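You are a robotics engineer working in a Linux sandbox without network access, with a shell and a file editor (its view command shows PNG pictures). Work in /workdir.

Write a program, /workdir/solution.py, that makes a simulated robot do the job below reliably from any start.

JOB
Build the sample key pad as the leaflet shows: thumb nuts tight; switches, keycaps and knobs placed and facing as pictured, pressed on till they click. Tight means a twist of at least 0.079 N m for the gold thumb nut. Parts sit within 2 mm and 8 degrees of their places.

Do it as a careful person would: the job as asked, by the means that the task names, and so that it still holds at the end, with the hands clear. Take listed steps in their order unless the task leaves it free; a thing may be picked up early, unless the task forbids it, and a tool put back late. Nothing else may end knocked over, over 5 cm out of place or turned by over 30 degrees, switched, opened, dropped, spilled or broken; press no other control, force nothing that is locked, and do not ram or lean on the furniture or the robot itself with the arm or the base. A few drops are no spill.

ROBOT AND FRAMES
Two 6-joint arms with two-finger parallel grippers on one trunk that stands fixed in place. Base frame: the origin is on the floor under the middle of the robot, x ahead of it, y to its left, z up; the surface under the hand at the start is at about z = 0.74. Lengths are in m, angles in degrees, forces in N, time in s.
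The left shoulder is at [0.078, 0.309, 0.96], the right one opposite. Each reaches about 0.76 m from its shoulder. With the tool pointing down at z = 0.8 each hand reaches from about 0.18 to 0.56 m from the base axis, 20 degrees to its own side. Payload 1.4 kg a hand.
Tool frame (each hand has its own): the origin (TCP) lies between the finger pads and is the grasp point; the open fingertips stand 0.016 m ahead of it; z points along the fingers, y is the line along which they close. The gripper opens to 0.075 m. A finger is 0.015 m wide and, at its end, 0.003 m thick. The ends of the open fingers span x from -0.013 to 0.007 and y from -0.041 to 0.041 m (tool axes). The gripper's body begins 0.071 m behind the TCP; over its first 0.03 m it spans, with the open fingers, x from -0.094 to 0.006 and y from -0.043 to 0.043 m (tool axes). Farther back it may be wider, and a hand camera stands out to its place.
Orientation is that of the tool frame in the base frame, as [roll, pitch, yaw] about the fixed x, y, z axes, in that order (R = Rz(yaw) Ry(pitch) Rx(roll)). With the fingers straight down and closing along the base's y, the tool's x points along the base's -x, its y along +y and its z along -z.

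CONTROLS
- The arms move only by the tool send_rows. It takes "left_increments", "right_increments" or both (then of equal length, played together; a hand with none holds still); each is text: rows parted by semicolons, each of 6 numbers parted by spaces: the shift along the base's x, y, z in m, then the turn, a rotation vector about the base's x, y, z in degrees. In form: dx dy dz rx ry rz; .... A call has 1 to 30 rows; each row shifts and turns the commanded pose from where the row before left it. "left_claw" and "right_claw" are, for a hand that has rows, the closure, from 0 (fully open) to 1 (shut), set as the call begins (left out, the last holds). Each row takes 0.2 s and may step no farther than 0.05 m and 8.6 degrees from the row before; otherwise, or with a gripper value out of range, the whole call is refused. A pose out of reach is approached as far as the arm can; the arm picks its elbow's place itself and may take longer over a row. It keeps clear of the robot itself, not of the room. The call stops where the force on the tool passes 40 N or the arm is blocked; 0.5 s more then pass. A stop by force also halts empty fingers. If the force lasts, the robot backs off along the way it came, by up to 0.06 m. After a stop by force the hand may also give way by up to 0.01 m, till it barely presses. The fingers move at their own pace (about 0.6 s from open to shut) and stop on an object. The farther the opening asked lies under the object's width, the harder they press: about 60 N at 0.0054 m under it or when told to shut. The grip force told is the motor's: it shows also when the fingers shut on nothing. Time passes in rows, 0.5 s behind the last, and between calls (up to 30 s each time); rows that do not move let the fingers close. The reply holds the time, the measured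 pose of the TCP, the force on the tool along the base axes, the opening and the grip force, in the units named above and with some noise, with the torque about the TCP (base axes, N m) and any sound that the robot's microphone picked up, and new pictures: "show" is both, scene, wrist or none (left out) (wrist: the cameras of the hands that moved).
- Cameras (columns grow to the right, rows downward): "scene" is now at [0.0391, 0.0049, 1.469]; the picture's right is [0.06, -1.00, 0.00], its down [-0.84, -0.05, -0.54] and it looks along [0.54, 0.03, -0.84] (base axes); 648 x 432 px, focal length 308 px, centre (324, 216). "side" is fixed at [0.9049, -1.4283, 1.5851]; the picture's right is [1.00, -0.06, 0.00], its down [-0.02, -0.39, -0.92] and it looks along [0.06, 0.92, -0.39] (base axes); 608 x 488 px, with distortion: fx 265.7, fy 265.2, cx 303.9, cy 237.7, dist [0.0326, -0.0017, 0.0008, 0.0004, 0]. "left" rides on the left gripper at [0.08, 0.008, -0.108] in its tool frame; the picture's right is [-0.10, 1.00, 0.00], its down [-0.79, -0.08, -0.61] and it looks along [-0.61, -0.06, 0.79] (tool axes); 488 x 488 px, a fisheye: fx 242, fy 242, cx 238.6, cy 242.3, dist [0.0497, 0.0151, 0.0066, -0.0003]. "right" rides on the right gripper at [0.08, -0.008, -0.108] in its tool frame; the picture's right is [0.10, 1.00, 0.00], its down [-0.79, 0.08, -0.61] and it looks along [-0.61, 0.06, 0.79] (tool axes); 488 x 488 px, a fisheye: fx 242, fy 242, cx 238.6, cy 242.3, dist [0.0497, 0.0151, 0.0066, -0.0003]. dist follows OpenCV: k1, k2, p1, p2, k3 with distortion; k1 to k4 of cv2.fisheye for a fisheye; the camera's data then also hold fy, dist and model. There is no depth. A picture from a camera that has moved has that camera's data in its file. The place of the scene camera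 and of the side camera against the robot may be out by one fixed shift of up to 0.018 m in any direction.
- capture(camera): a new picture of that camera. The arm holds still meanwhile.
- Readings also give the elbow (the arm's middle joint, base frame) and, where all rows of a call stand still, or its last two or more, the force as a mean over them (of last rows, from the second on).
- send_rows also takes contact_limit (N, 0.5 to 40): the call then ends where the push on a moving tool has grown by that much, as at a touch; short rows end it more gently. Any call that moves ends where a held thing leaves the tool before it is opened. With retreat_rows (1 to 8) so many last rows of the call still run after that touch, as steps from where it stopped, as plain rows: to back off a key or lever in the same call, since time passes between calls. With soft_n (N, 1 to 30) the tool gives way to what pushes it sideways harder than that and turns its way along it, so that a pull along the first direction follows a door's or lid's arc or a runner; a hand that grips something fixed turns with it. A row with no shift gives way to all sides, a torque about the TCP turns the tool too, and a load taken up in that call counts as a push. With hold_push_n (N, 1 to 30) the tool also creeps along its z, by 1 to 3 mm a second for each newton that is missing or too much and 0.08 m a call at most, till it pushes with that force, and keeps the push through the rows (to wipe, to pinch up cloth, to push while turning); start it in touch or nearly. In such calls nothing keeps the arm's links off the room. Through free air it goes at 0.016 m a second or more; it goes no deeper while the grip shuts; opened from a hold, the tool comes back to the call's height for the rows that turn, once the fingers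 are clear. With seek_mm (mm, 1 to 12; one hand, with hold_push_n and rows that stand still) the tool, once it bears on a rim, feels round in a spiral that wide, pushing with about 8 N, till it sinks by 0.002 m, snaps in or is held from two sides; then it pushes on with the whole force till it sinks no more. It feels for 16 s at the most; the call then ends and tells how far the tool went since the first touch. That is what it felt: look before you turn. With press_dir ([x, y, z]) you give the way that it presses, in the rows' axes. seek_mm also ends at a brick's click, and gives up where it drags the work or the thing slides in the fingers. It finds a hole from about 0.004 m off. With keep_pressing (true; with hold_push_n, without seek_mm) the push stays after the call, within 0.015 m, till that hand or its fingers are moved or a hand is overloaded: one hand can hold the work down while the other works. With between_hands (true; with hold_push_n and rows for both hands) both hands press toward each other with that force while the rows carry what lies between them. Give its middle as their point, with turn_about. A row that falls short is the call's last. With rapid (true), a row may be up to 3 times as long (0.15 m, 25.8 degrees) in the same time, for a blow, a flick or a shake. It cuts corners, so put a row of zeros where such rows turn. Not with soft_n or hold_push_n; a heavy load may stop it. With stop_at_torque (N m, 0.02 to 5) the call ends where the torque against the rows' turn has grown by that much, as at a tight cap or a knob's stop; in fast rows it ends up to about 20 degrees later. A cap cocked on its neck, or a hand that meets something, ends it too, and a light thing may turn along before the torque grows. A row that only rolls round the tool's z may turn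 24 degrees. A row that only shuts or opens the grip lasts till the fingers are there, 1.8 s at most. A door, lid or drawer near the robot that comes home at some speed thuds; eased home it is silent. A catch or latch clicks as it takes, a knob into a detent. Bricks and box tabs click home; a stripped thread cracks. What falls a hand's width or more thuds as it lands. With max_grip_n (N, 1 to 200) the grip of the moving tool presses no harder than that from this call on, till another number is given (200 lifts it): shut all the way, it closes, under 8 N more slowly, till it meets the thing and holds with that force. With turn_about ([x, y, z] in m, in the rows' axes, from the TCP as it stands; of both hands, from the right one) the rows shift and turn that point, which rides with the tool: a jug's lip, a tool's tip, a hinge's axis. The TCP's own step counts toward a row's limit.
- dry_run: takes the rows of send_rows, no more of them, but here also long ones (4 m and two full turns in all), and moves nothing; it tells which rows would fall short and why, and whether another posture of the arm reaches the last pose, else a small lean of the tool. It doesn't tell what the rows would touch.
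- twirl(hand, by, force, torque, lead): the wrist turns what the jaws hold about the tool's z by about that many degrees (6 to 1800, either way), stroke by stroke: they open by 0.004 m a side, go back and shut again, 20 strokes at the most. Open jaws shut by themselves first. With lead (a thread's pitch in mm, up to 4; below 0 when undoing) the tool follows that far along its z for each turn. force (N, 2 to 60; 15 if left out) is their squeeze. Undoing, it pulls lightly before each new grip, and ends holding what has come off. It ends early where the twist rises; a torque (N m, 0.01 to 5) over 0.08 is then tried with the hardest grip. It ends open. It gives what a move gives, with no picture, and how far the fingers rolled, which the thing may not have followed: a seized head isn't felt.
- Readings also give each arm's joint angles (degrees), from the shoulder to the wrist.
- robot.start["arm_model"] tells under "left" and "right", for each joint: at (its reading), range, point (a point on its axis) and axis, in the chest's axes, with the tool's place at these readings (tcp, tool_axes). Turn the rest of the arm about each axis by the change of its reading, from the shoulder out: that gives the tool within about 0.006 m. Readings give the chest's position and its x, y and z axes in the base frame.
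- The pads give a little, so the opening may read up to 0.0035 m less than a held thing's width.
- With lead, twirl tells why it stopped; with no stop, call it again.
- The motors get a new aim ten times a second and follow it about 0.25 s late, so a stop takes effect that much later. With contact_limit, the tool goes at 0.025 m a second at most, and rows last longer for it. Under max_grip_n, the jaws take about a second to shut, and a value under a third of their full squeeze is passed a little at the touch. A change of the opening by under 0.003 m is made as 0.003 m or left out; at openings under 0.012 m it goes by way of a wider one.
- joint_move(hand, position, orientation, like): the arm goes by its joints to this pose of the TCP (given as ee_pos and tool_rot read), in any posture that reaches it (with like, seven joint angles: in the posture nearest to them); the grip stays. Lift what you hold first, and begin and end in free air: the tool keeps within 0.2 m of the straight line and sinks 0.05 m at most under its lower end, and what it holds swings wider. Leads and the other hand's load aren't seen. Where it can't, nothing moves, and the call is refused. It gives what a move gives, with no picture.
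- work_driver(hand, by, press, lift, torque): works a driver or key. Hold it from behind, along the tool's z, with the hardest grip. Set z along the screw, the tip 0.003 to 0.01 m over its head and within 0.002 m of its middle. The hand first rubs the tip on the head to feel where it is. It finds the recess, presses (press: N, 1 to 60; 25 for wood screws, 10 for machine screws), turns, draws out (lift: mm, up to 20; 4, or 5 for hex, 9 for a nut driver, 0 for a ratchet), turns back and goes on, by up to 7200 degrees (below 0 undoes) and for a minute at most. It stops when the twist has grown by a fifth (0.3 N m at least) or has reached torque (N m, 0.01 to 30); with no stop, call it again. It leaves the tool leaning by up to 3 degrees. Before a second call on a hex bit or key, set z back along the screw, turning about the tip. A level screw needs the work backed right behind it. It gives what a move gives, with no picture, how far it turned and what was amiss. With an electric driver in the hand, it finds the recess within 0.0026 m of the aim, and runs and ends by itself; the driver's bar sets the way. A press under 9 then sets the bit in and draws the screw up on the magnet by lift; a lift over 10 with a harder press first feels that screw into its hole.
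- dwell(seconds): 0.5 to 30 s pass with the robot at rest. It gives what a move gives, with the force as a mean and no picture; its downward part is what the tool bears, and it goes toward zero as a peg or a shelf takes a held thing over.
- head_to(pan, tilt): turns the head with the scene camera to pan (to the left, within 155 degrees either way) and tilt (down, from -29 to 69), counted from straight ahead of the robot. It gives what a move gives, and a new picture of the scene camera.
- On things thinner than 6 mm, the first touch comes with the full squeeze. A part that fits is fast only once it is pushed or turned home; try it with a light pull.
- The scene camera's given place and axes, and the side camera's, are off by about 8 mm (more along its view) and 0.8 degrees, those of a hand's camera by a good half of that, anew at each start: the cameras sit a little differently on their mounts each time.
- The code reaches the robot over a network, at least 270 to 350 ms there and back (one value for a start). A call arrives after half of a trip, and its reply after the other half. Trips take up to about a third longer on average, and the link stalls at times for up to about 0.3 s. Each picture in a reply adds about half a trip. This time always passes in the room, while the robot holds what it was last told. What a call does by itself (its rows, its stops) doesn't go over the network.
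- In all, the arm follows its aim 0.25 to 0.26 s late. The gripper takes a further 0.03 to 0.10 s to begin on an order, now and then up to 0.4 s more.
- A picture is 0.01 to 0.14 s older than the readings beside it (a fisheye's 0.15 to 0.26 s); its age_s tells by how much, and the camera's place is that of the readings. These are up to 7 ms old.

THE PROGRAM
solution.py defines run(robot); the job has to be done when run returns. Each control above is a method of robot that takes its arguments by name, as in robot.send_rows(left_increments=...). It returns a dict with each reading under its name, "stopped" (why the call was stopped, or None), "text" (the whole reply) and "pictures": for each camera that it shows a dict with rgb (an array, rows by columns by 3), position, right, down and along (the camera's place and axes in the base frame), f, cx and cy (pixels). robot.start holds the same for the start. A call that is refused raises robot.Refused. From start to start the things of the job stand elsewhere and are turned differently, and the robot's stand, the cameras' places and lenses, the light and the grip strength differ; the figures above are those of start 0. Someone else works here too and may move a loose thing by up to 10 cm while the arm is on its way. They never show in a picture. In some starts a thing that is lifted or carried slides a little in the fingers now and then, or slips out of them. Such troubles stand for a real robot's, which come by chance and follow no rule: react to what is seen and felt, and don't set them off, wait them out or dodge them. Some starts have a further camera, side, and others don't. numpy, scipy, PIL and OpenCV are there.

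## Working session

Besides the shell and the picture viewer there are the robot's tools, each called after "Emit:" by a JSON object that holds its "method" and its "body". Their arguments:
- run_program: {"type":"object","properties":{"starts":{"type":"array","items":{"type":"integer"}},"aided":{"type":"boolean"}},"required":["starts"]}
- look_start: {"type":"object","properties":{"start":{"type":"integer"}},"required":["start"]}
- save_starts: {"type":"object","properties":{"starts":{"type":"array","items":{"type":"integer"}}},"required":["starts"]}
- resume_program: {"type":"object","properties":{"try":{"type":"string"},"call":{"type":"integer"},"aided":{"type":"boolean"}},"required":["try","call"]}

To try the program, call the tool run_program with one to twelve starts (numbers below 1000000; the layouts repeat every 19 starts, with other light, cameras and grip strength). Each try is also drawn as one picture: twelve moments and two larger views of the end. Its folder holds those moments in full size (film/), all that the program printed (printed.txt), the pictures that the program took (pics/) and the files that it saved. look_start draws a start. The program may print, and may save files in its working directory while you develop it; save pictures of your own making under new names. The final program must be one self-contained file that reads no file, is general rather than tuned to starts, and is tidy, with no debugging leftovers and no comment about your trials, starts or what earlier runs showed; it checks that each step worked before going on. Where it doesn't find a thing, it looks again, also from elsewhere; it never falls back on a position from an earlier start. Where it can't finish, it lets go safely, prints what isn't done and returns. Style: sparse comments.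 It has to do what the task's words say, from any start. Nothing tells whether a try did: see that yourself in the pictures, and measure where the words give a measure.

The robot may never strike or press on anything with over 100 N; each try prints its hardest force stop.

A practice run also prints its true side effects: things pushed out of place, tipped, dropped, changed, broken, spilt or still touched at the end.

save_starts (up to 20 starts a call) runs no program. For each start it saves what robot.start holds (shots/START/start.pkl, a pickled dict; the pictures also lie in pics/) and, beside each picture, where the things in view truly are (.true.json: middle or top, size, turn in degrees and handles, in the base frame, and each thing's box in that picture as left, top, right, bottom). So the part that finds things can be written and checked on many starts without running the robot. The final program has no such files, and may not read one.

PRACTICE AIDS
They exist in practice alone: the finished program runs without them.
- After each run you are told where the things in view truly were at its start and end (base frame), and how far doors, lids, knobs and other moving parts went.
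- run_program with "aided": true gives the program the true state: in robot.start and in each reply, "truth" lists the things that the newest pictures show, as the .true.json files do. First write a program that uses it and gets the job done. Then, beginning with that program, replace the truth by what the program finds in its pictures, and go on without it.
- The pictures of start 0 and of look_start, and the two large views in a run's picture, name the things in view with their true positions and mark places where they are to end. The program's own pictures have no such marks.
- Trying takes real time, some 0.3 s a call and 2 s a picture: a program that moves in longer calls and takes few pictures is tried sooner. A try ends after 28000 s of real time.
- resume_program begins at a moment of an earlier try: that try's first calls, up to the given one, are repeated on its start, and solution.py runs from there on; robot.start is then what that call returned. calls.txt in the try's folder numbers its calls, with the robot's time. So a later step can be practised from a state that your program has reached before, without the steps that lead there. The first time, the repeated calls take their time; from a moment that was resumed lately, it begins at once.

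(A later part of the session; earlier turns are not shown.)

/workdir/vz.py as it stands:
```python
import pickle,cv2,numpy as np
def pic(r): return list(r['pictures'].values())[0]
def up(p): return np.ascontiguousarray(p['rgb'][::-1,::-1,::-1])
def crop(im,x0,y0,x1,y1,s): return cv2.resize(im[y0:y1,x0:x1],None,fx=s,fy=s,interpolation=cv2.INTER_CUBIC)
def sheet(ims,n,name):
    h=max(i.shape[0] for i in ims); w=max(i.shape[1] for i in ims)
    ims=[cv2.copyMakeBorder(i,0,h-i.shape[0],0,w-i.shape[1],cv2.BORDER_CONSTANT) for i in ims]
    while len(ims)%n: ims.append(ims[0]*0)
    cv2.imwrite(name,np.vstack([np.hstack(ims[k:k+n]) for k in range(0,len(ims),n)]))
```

View /workdir/v/a.png

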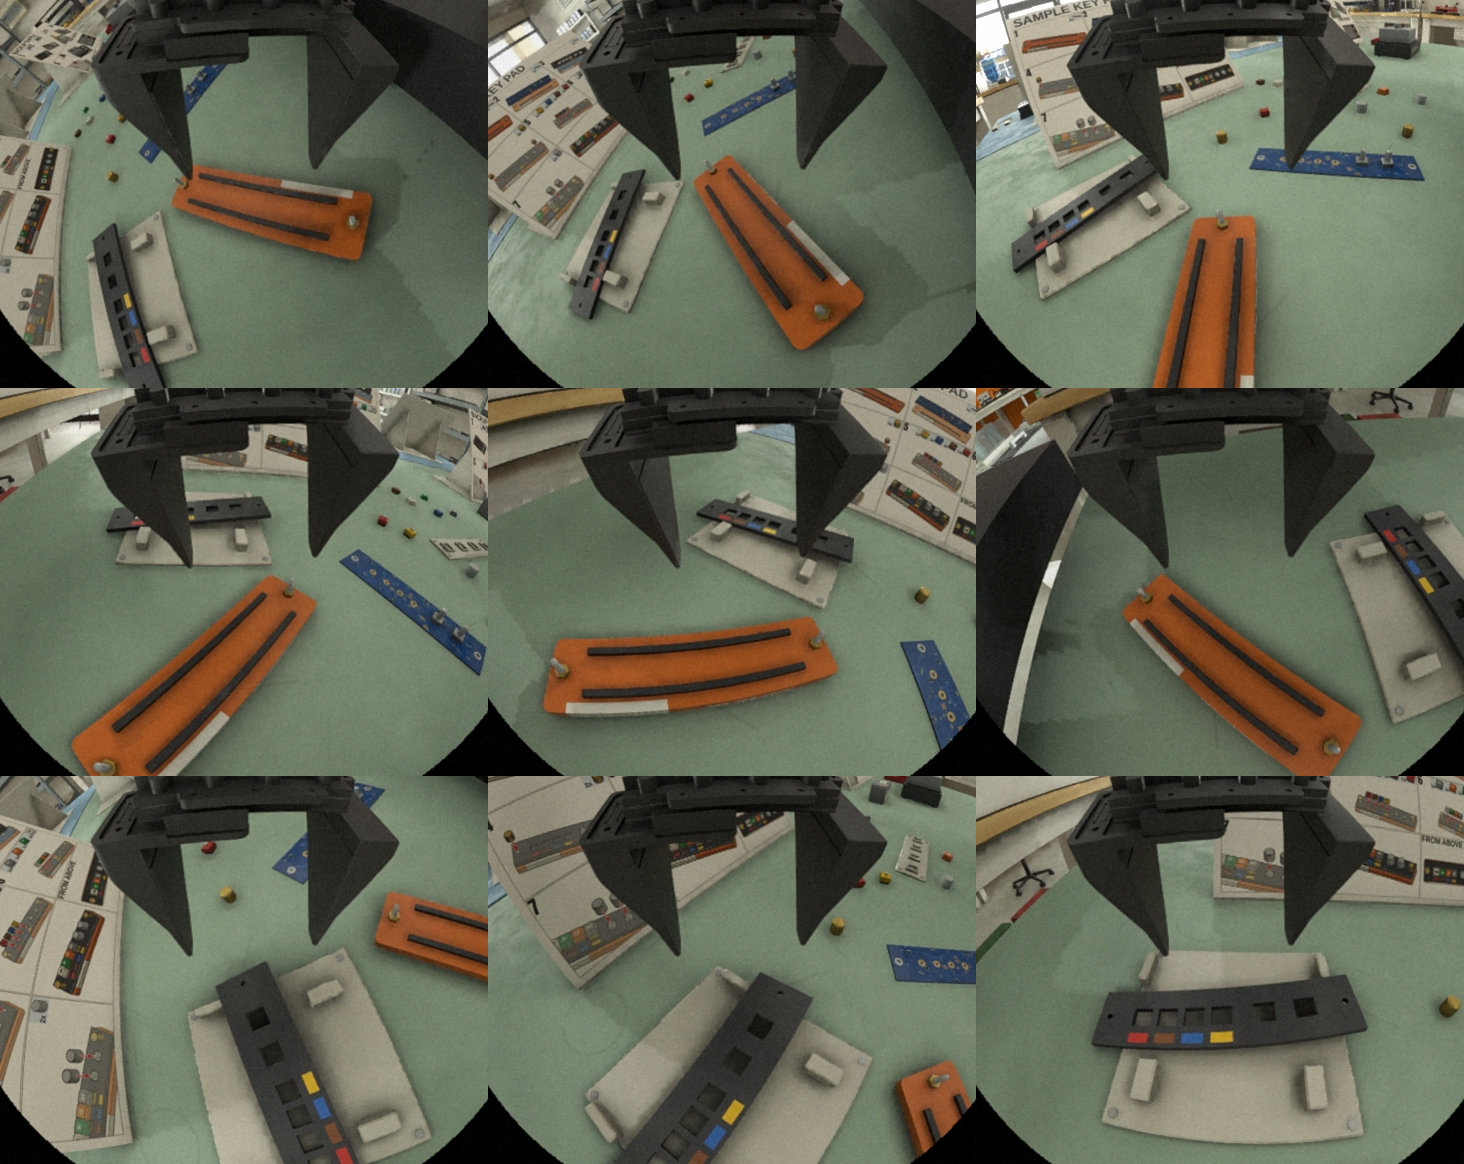

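```bash
cd /workdir; cat >> vz.py <<'E'
def proj(p,X):
    X=np.asarray(X,float); C=np.array([p['right'],p['down'],p['along']])
    Y=(X-p['position'])@C.T
    r=np.hypot(Y[...,0],Y[...,1]); t=np.arctan2(r,Y[...,2]); k=p['dist']; t2=t*t
    d=t*(1+t2*(k[0]+t2*(k[1]+t2*(k[2]+t2*k[3]))))/np.maximum(r,1e-12)
    return np.stack([p['cx']+p['f']*d*Y[...,0],p['cy']+p['fy']*d*Y[...,1]],-1)
def load(f):
    st,L=pickle.load(open(f,'rb')); return st,[e for e in L if 'pic' in e]
E
python3 -c "
from vz import *
st,P=load('runs/004_start18/log.pkl')
st,Q=load('runs/004_start9/log.pkl')
sheet([crop(up(P[8]['pic']),45,315,360,445,4.5),crop(up(P[30]['pic']),105,285,420,385,4.5)],1,'v/a.png')
ims=[]
for S,I in ((P,[36,38,45,47,57,59,61,66,68,70,72,74,76,78,79,81,83]),(Q,[36,38,40,44,46,48,50,65,72,76,80])):
  for i in I:
    e=S[i]; best=None
    for t in e['truth']:
        if t['name']==e['tag'] and 'box' in t:
            d=np.linalg.norm(np.array(t['centre'])-e['r'][e['side']+'_ee_pos'])
            if best is None or d<best[0]: best=(d,t['box'])
    if best:
        b=best[1]; x=487-(b[0]+b[2])//2; y=487-(b[1]+b[3])//2
        im=cv2.copyMakeBorder(up(e['pic']),30,30,30,30,0)
        ims.append(crop(im,x,y,x+60,y+60,4))
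sheet(ims,6,'v/b.png')
"
```

```text
Traceback (most recent call last):
  File "<string>", line 18, in <module>
    sheet(ims,6,'v/b.png')
    ~~~~~^^^^^^^^^^^^^^^^^
  File "/workdir/vz.py", line 6, in sheet
    h=max(i.shape[0] for i in ims); w=max(i.shape[1] for i in ims)
ValueError: max() iterable argument is empty
```

View /workdir/v/a.png

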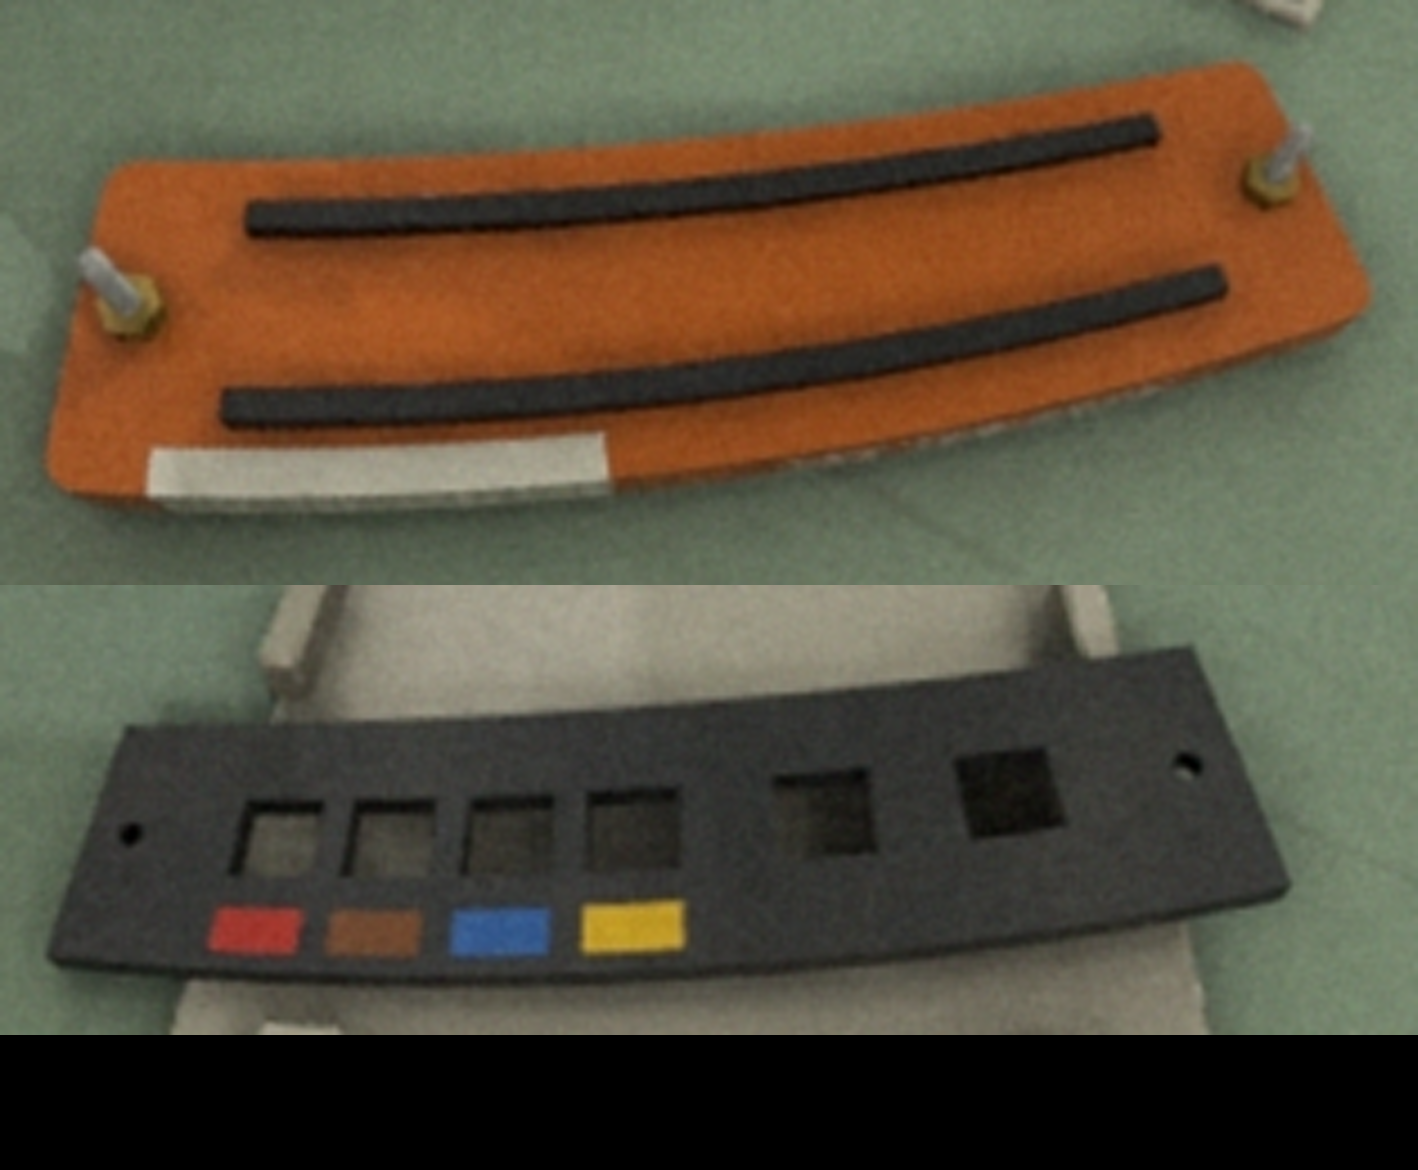

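View /workdir/v/b.png

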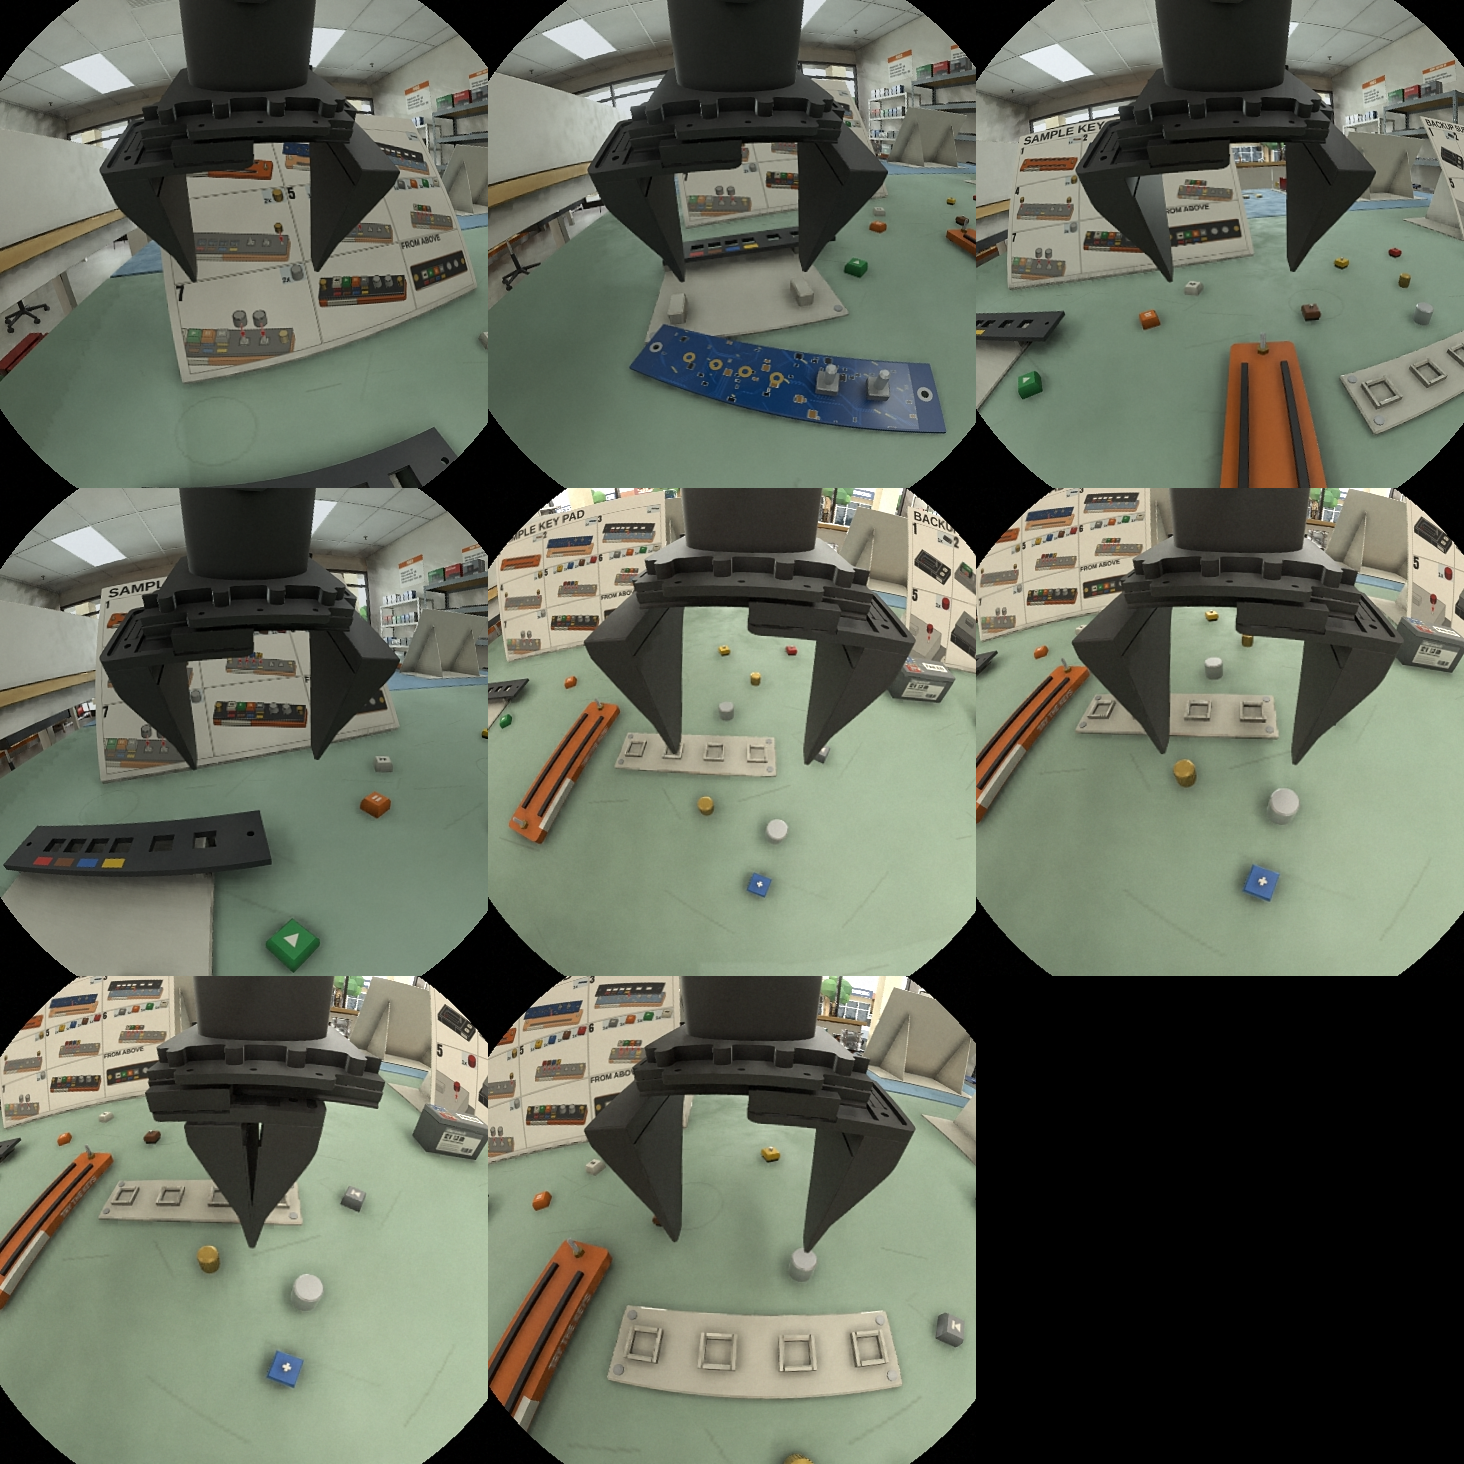

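```bash
cd /workdir; python3 -c "
from vz import *
st,P=load('runs/004_start18/log.pkl')
st,Q=load('runs/004_start9/log.pkl')
ims=[]
for S,I in ((P,[36,38,45,47,57,59,61,66,68,70,72,74,76,79,83]),(Q,[36,40,44,46,48,50,65,76,80])):
  for i in I:
    e=S[i]; best=None
    for t in e['truth']:
        if t['name']==e['tag']:
            d=np.linalg.norm(np.array(t['centre'])-e['r'][e['side']+'_ee_pos'])
            if best is None or d<best[0]: best=(d,t['centre'])
    if best:
        x,y=(487-proj(e['pic'],best[1])).astype(int)
        im=cv2.copyMakeBorder(up(e['pic']),40,40,40,40,0)
        ims.append(crop(im,x,y,x+80,y+80,3))
sheet(ims,6,'v/b.png')
"
```

```text
Traceback (most recent call last):
  File "<string>", line 16, in <module>
    ims.append(crop(im,x,y,x+80,y+80,3))
               ~~~~^^^^^^^^^^^^^^^^^^^^
  File "/workdir/vz.py", line 4, in crop
    def crop(im,x0,y0,x1,y1,s): return cv2.resize(im[y0:y1,x0:x1],None,fx=s,fy=s,interpolation=cv2.INTER_CUBIC)
                                       ~~~~~~~~~~^^^^^^^^^^^^^^^^^^^^^^^^^^^^^^^^^^^^^^^^^^^^^^^^^^^^^^^^^^^^^^
cv2.error: OpenCV(4.12.0) /io/opencv/modules/imgproc/src/resize.cpp:4208: error: (-215:Assertion failed) !ssize.empty() in function 'resize'
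```

View /workdir/v/b.png

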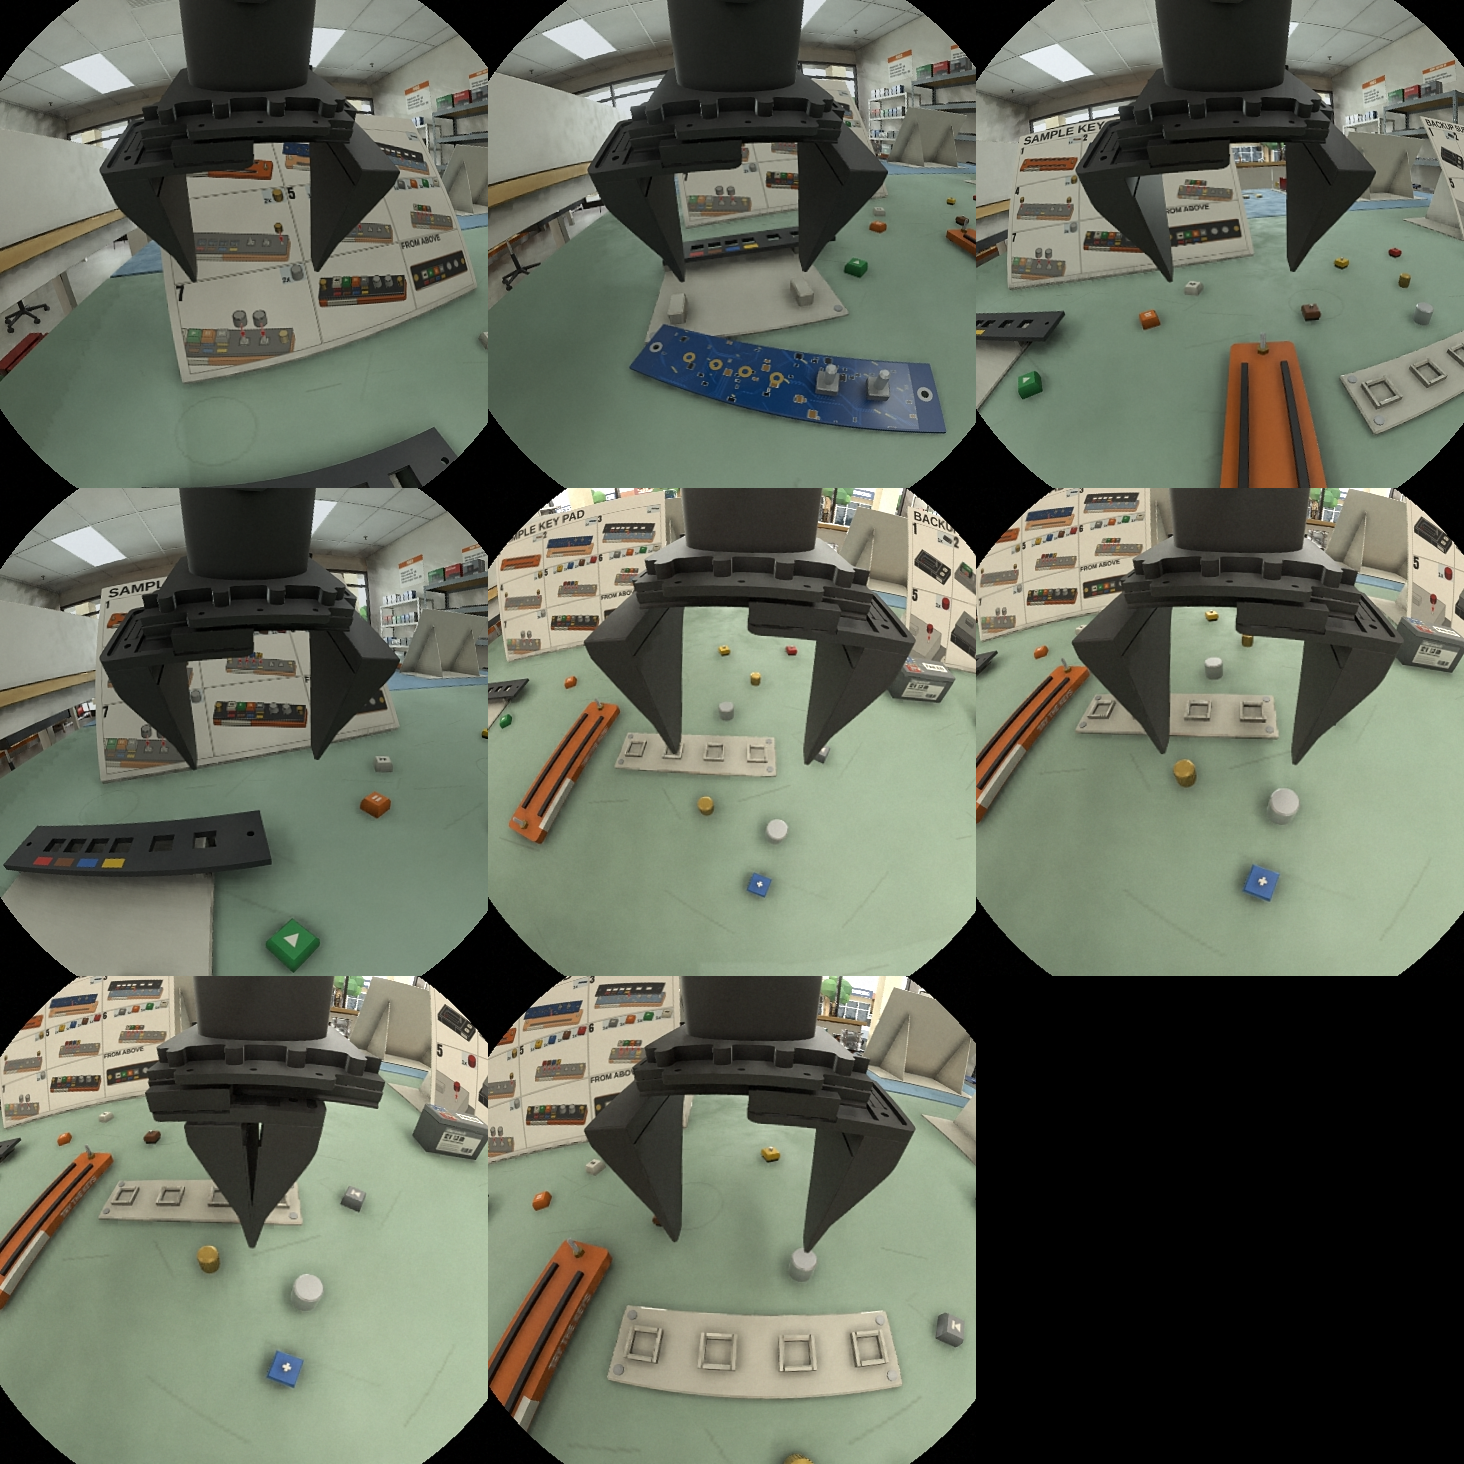

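```bash
cd /workdir; rm v/b.png; cat >> vz.py <<'E'
def around(im,x,y,h,s):
    M=np.array([[s,0,s*(h-x)],[0,s,s*(h-y)]],float)
    return cv2.warpAffine(im,M,(int(2*h*s),int(2*h*s)),flags=cv2.INTER_CUBIC)
E
python3 -c "
from vz import *
st,P=load('runs/004_start18/log.pkl')
st,Q=load('runs/004_start9/log.pkl')
ims=[]
for S,I in ((P,[36,38,45,47,57,59,61,66,68,70,72,74,76,79,83]),(Q,[36,40,44,46,48,50,65,76,80])):
  for i in I:
    e=S[i]; best=None
    for t in e['truth']:
        if t['name']==e['tag']:
            d=np.linalg.norm(np.array(t['centre'])-e['r'][e['side']+'_ee_pos'])
            if best is None or d<best[0]: best=(d,t['centre'])
    if best:
        x,y=(487-proj(e['pic'],best[1]))
        ims.append(around(up(e['pic']),x,y,40,3))
sheet(ims,6,'v/b.png'); print(len(ims))
"
```

```text
24
```

View /workdir/v/b.png

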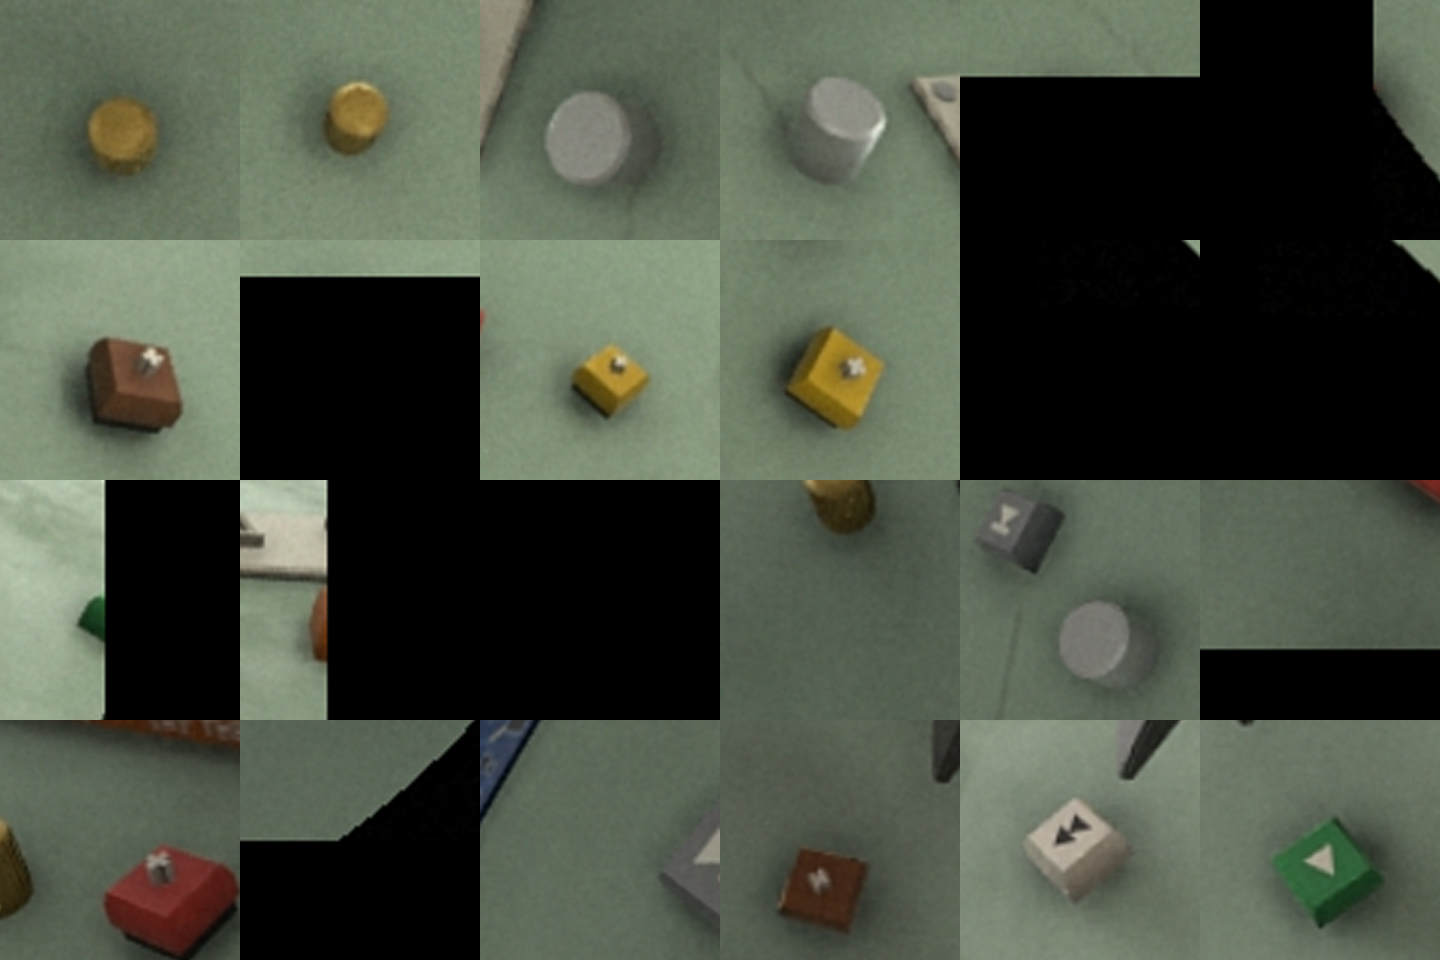

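```bash
cd /workdir
cat > geo.py <<'E'
import cv2
import numpy as np
from scipy.spatial import ConvexHull
from scipy.spatial.transform import Rotation

MM = 1e-3


def turn(w):
    t = np.sqrt(np.dot(w, w))
    if t < 1e-12:
        return np.eye(3)
    K = np.array([[0, -w[2], w[1]], [w[2], 0, -w[0]], [-w[1], w[0], 0]]) / t
    return np.eye(3) + np.sin(t) * K + (1 - np.cos(t)) * K @ K


def rotvec(R):
    return Rotation.from_matrix(R).as_rotvec()


def rx(deg):
    return turn([np.radians(deg), 0, 0])


def ry(deg):
    return turn([0, np.radians(deg), 0])


def rz(deg):
    return turn([0, 0, np.radians(deg)])


def pose(p=(0, 0, 0), R=np.eye(3)):
    T = np.eye(4)
    T[:3, :3], T[:3, 3] = R, p
    return T


def inv(T):
    return pose(-T[:3, :3].T @ T[:3, 3], T[:3, :3].T)


def carry(T, X):
    return np.asarray(X) @ T[:3, :3].T + T[:3, 3]


def nudge(T, d):
    """T moved by d = (shift, rotation vector) in its own axes."""
    return T @ pose(d[:3], turn(d[3:]))


def offset(A, B):
    """The d for which nudge(A, d) is B."""
    D = inv(A) @ B
    return np.r_[D[:3, 3], rotvec(D[:3, :3])]


def unit(v):
    v = np.asarray(v, float)
    return v / np.maximum(np.linalg.norm(v, axis=-1, keepdims=True), 1e-12)


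def yaw_of(T):
    return np.degrees(np.arctan2(T[1, 0], T[0, 0]))
E
cat > mod0.py <<'E'
from geo import *
def square(a,b=None,x=0,y=0):
    b=a if b is None else b
    return np.array([[-a,-b],[a,-b],[a,b],[-a,b]])/2+[x,y]
def circle(d,x=0,y=0,n=20,ph=0):
    t=np.arange(n)*2*np.pi/n+ph
    return d/2*np.c_[np.cos(t),np.sin(t)]+[x,y]
def rounded(a,b,r):
    return np.vstack([[(sx*(a/2-r)+r*np.cos(t),sy*(b/2-r)+r*np.sin(t)) for t in np.radians(t0+np.array([0,30,60,90]))] for sx,sy,t0 in ((-1,-1,180),(1,-1,270),(1,1,0),(-1,1,90))])
class Shape:
    def __init__(s):
        s.E=[]; s.solids=[]
    def edge(s,a,b,n1,n2,smooth=False,tag=''):
        s.E.append((a,b,n1,n2,smooth,tag))
    def loft(s,rings,smooth=False,foot=True,tag=''):
        V=[np.c_[r,np.full(len(r),z)]*MM for z,r in rings]; n=len(V[0]); up=np.array([0,0,1.])
        N=[unit(np.cross(np.roll(a,-1,0)-a,b-a)) for a,b in zip(V,V[1:])]
        caps=[np.tile(-up,(n,1))]+N+[np.tile(up,(n,1))]
        for k,v in enumerate(V):
            for i in range(n):
                if k or foot: s.edge(v[i],v[(i+1)%n],caps[k][i],caps[k+1][i],caps[k][i]@caps[k+1][i]>.9,tag)
                if k: s.edge(V[k-1][i],v[i],N[k-1][i-1],N[k-1][i],smooth,tag)
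        A=np.vstack(N+[up,-up]); s.solids.append((A,(np.vstack(V)@A.T).max(0)))
    def mark(s,r,z,tag=''):
        v=np.c_[r,np.full(len(r),z)]*MM; up=np.array([0,0,1.])
        for i in range(len(v)): s.edge(v[i-1],v[i],up,up,False,tag)
    def done(s,counts=None,step=2*MM):
        a,b,n1,n2,sm,tag=[np.array(c) for c in zip(*s.E)]
        if counts is None: counts=np.maximum(1,np.round(np.linalg.norm(b-a,axis=1)/step)).astype(int)
        s.counts=counts; i=np.repeat(np.arange(len(a)),counts); t=np.concatenate([(np.arange(c)+.5)/c for c in counts])
        s.P=a[i]+(b-a)[i]*t[:,None]; s.D=unit(b-a)[i]; s.N1,s.N2,s.smooth,s.tag=n1[i],n2[i],sm[i],tag[i]; s.seg=i
        return s
def hidden(solids,eye,X,slack=.15*MM):
    h=np.zeros(len(X),bool); d=eye-X
    for A,b in solids:
        den=d@A.T; num=b-slack-X@A.T
        with np.errstate(divide='ignore',invalid='ignore'): t=num/den
        h|=np.where(den<0,t,0).max(1).clip(0)<np.where(den>0,t,1).min(1)
    return h
class View:
    def __init__(s,p):
        s.p=p; s.img=p['rgb'].astype(np.float32); s.f=np.array([p['f'],p['fy']]); s.c=np.array([p['cx'],p['cy']]); s.k=p['dist']
        R=Rotation.from_matrix(np.array([p['right'],p['down'],p['along']]).T).as_matrix(); s.read=pose(p['position'],R)
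        s.soft=cv2.GaussianBlur(s.img,(0,0),.6)
    def px(s,Y):
        r=np.hypot(Y[...,0],Y[...,1]); t=np.arctan2(r,Y[...,2]); k=s.k; t2=t*t
        d=t*(1+t2*(k[0]+t2*(k[1]+t2*(k[2]+t2*k[3]))))/np.maximum(r,1e-12)
        return s.c+s.f*Y[...,:2]*d[...,None]
    def at(s,uv,img=None):
        uv=uv.astype(np.float32)
        return cv2.remap(s.soft if img is None else img,uv[...,0],uv[...,1],cv2.INTER_CUBIC,borderMode=cv2.BORDER_REPLICATE)
def finger_mask(v):
    g=cv2.GaussianBlur(v.img,(0,0),1.2); m=((g.max(2)<75)&(g.max(2)-g.min(2)<14)).astype(np.uint8)
    m[:195]=0; m[330:]=1; m[:,:60]=0; m[:,420:]=0
    m=cv2.morphologyEx(m,cv2.MORPH_OPEN,np.ones((3,3)))
    return m
def seen(v,sh,T):
    eye=inv(T)[:3,3]; e=unit(eye-sh.P); a=(e*sh.N1).sum(1); b=(e*sh.N2).sum(1)
    ok=np.where(sh.smooth,a*b<0,np.maximum(a,b)>.08)
    i=np.flatnonzero(ok); i=i[~hidden(sh.solids,eye,sh.P[i])]
    uv=v.px(carry(T,sh.P[i])); k=(uv.min(1)>5)&(uv.max(1)<482)&(np.linalg.norm(uv-v.c,axis=1)<268)
    i,uv=i[k],uv[k]
    if getattr(v,'mask',None) is not None:
        k=v.mask[uv[:,1].round().astype(int),uv[:,0].round().astype(int)]==0; i,uv=i[k],uv[k]
    t=unit(v.px(carry(T,sh.P[i]+1e-4*sh.D[i]))-uv)
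    return i,uv,t,np.c_[-t[:,1],t[:,0]]
def match(v,uv,t,n,L):
    s=np.arange(-L-1,L+1.01,.5)
    prof=sum(v.at(uv[:,None]+s[None,:,None]*n[:,None]+k*t[:,None]) for k in (-1,0,1))/3
    g=np.linalg.norm(prof[:,2:]-prof[:,:-2],axis=2); s=s[1:-1]
    pk=(g[:,1:-1]>=g[:,:-2])&(g[:,1:-1]>g[:,2:])
    sc=np.where(pk,np.minimum(g[:,1:-1],25)*np.exp(-.5*(s[1:-1]/(.6*L))**2),0); j=sc.argmax(1)+1; r=np.arange(len(j))
    a,b,c=g[r,j-1],g[r,j],g[r,j+1]
    return s[j]+.25*(a-c)/np.minimum(a-2*b+c,-1e-6),np.where(sc.max(1)>0,np.clip((b-3)/12,0,1),0)
def jac(v,T,P,n):
    u0=v.px(carry(T,P))
    return np.stack([((v.px(carry(nudge(T,np.eye(6)[k]*1e-6),P))-u0)*n).sum(1)/1e-6 for k in range(6)],1)
def fit(v,sh,T,Ls=(6,4,3,2,2,1.5,1.5),sig=(.02,.02,.02,.1,.1,.1)):
    T0=T; W=np.diag(1/np.array(sig)**2)
    for L in Ls:
        i,uv,t,n=seen(v,sh,T)
        if len(i)<10: return T,0,None
        r,w0=match(v,uv,t,n,L); J=jac(v,T,sh.P[i],n); d=np.zeros(6); e0=offset(T0,T)
        for _ in range(4):
            w=w0/(1+((r-J@d)/(.25*L))**2)**2
            d=np.linalg.solve((J.T*w)@J+W,(J.T*w)@r-W@e0)
        T=nudge(T,d)
    return T,float((w0*(np.abs(r-J@d)<.6)).sum()/len(i)),(i,uv+n*r[:,None],n,w,r-J@d,(J.T*w)@J)
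def slide(v,sh,T,R=14):
    i,uv,t,n=seen(v,sh,T)
    if len(i)<10: return T,0
    g=cv2.GaussianBlur(v.img,(0,0),1.5); G=np.dstack([cv2.Sobel(g,cv2.CV_32F,1,0)/8,cv2.Sobel(g,cv2.CV_32F,0,1)/8])
    G=np.pad(G,((R,R),(R,R),(0,0)))
    o=np.stack(np.meshgrid(np.arange(-R,R+1,2),np.arange(-R,R+1,2)),-1).reshape(-1,2); k=slice(None,None,max(1,len(i)//200))
    q=uv[k].round().astype(int)[None]+o[:,None]+R; x=G[q[...,1],q[...,0]]
    sc=np.minimum(np.linalg.norm(x[...,:3]*n[k][None,:,:1]+x[...,3:]*n[k][None,:,1:],axis=2),12).mean(1)
    b=o[sc.argmax()]; c=carry(T,sh.P[i].mean(0)); u0=v.px(c)
    Jc=np.stack([(v.px(turn(np.eye(3)[k]*1e-5)@c)-u0)/1e-5 for k in range(3)],1)
    return pose(R=turn(np.linalg.pinv(np.vstack([Jc,unit(c)*100]))@np.r_[b,0]))@T,sc.max()
def draw(v,sh,T,s=4,pad=12):
    i,uv,t,n=seen(v,sh,T); lo=np.floor(uv.min(0)-pad); hi=uv.max(0)+pad
    M=np.array([[s,0,-s*lo[0]],[0,s,-s*lo[1]]],float)
    im=cv2.warpAffine(np.ascontiguousarray(v.p['rgb'][:,:,::-1]),M,tuple(((hi-lo)*s).astype(int)),flags=cv2.INTER_CUBIC)
    for u in ((uv-lo)*s).round().astype(int): im[u[1],u[0]]=(0,255,255); im[u[1]+1,u[0]]=(0,255,255); im[u[1],u[0]+1]=(0,255,255)
    return np.ascontiguousarray(im[::-1,::-1])
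G=dict(
base=dict(L=189,W=48.5,H=10,r=4,rl=134,ry=12.5,rw=4,rh=4,sx=84,hex=9,hh=4,sd=4,top=30,l0=-80,l1=-20,ly=-18.5),
board=dict(L=186,W=44,H=1.6,sx=84,hd=4.5,ring=9,k0=-57,pitch=19.05,pad=9,pin=4,e0=30,e1=56,ew=12,eh=8,sd=6,top=20),
plate=dict(L=188,W=46,H=5,sx=84,hd=4.5,k0=-57,pitch=19.05,hw=14.4,e0=30,e1=56,ew=14,mw=14,mh=7,my=-16.5))
def build(name,g):
    s=Shape()
    if name=='base':
        r=rounded(g['L'],g['W'],g['r']); s.loft([(0,r),(g['H'],r)],True)
        for y in (-1,1):
            r=square(g['rl'],g['rw'],0,y*g['ry']); s.loft([(g['H'],r),(g['H']+g['rh'],r)])
            r=circle(g['hex'],y*g['sx'],0,6); s.loft([(g['H'],r),(g['H']+g['hh'],r)])
            r=circle(g['sd'],y*g['sx'],0,12); s.loft([(g['H']+g['hh'],r),(g['top'],r)],True)
        s.mark(np.array([[g['l0'],-g['W']/2],[g['l1'],-g['W']/2],[g['l1'],g['ly']],[g['l0'],g['ly']]]),g['H'])
    if name=='board':
        r=square(g['L'],g['W']); s.loft([(0,r),(g['H'],r)])
        for x in (-1,1):
            s.mark(circle(g['hd'],x*g['sx'],0,8),g['H']); s.mark(circle(g['ring'],x*g['sx'],0,16),g['H'])
        for k in range(4):
            s.mark(circle(g['pad'],g['k0']+k*g['pitch'],0,16),g['H']); s.mark(circle(g['pin'],g['k0']+k*g['pitch'],0,8),g['H'])
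        for e in ('e0','e1'):
            r=square(g['ew'],None,g[e]); s.loft([(g['H'],r),(g['eh'],r)])
            r=circle(g['sd'],g[e],0,12); s.loft([(g['eh'],r),(g['top'],r)],True)
    if name=='plate':
        r=square(g['L'],g['W']); s.loft([(0,r),(g['H'],r)])
        for x in (-1,1): s.mark(circle(g['hd'],x*g['sx'],0,8),g['H'])
        for k in range(4):
            x=g['k0']+k*g['pitch']; s.mark(square(g['hw'],None,x),g['H']); s.mark(square(g['mw'],g['mh'],x,g['my']),g['H'])
        for e in ('e0','e1'): s.mark(square(g['ew'],None,g[e]),g['H'])
    return s
E
cat > an2.py <<'E'
from mod0 import *
from vz import *
st,P=load('runs/004_start18/log.pkl')
ims=[]
for name,idx,c,yaw,tilt in (('base',8,[.305,.241,.74],-46,0),('board',17,[.342,.038,.74],-152,0),('plate',30,[.488,.266,.75],-86,0)):
    v=View(P[idx]['pic']); v.mask=cv2.dilate(finger_mask(v),np.ones((5,5))) if name!='plate' else None
    sh=build(name,G[name]).done(); T=inv(v.read)@pose(c,rz(yaw)); T,_=slide(v,sh,T); T,q,_=fit(v,sh,T,Ls=(8,8,6,6,4,3,2,2)); print(name,q,offset(pose(c,rz(yaw)),v.read@T))
    ims.append(draw(v,sh,T))
sheet(ims,1,'v/a.png')
E
python3 an2.py
```

```text
base 0.49922406673431396 [-0.00188615 -0.00378303 -0.00111454  0.00831486  0.03582857 -0.02537778]
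board 0.5398381352424622 [-0.0020793  -0.00846956 -0.00301857  0.11463851 -0.07780922 -0.0135032 ]
plate 0.8619116544723511 [ 0.00099787 -0.00199217 -0.00420989 -0.07862028 -0.1100468  -0.02400012]
```

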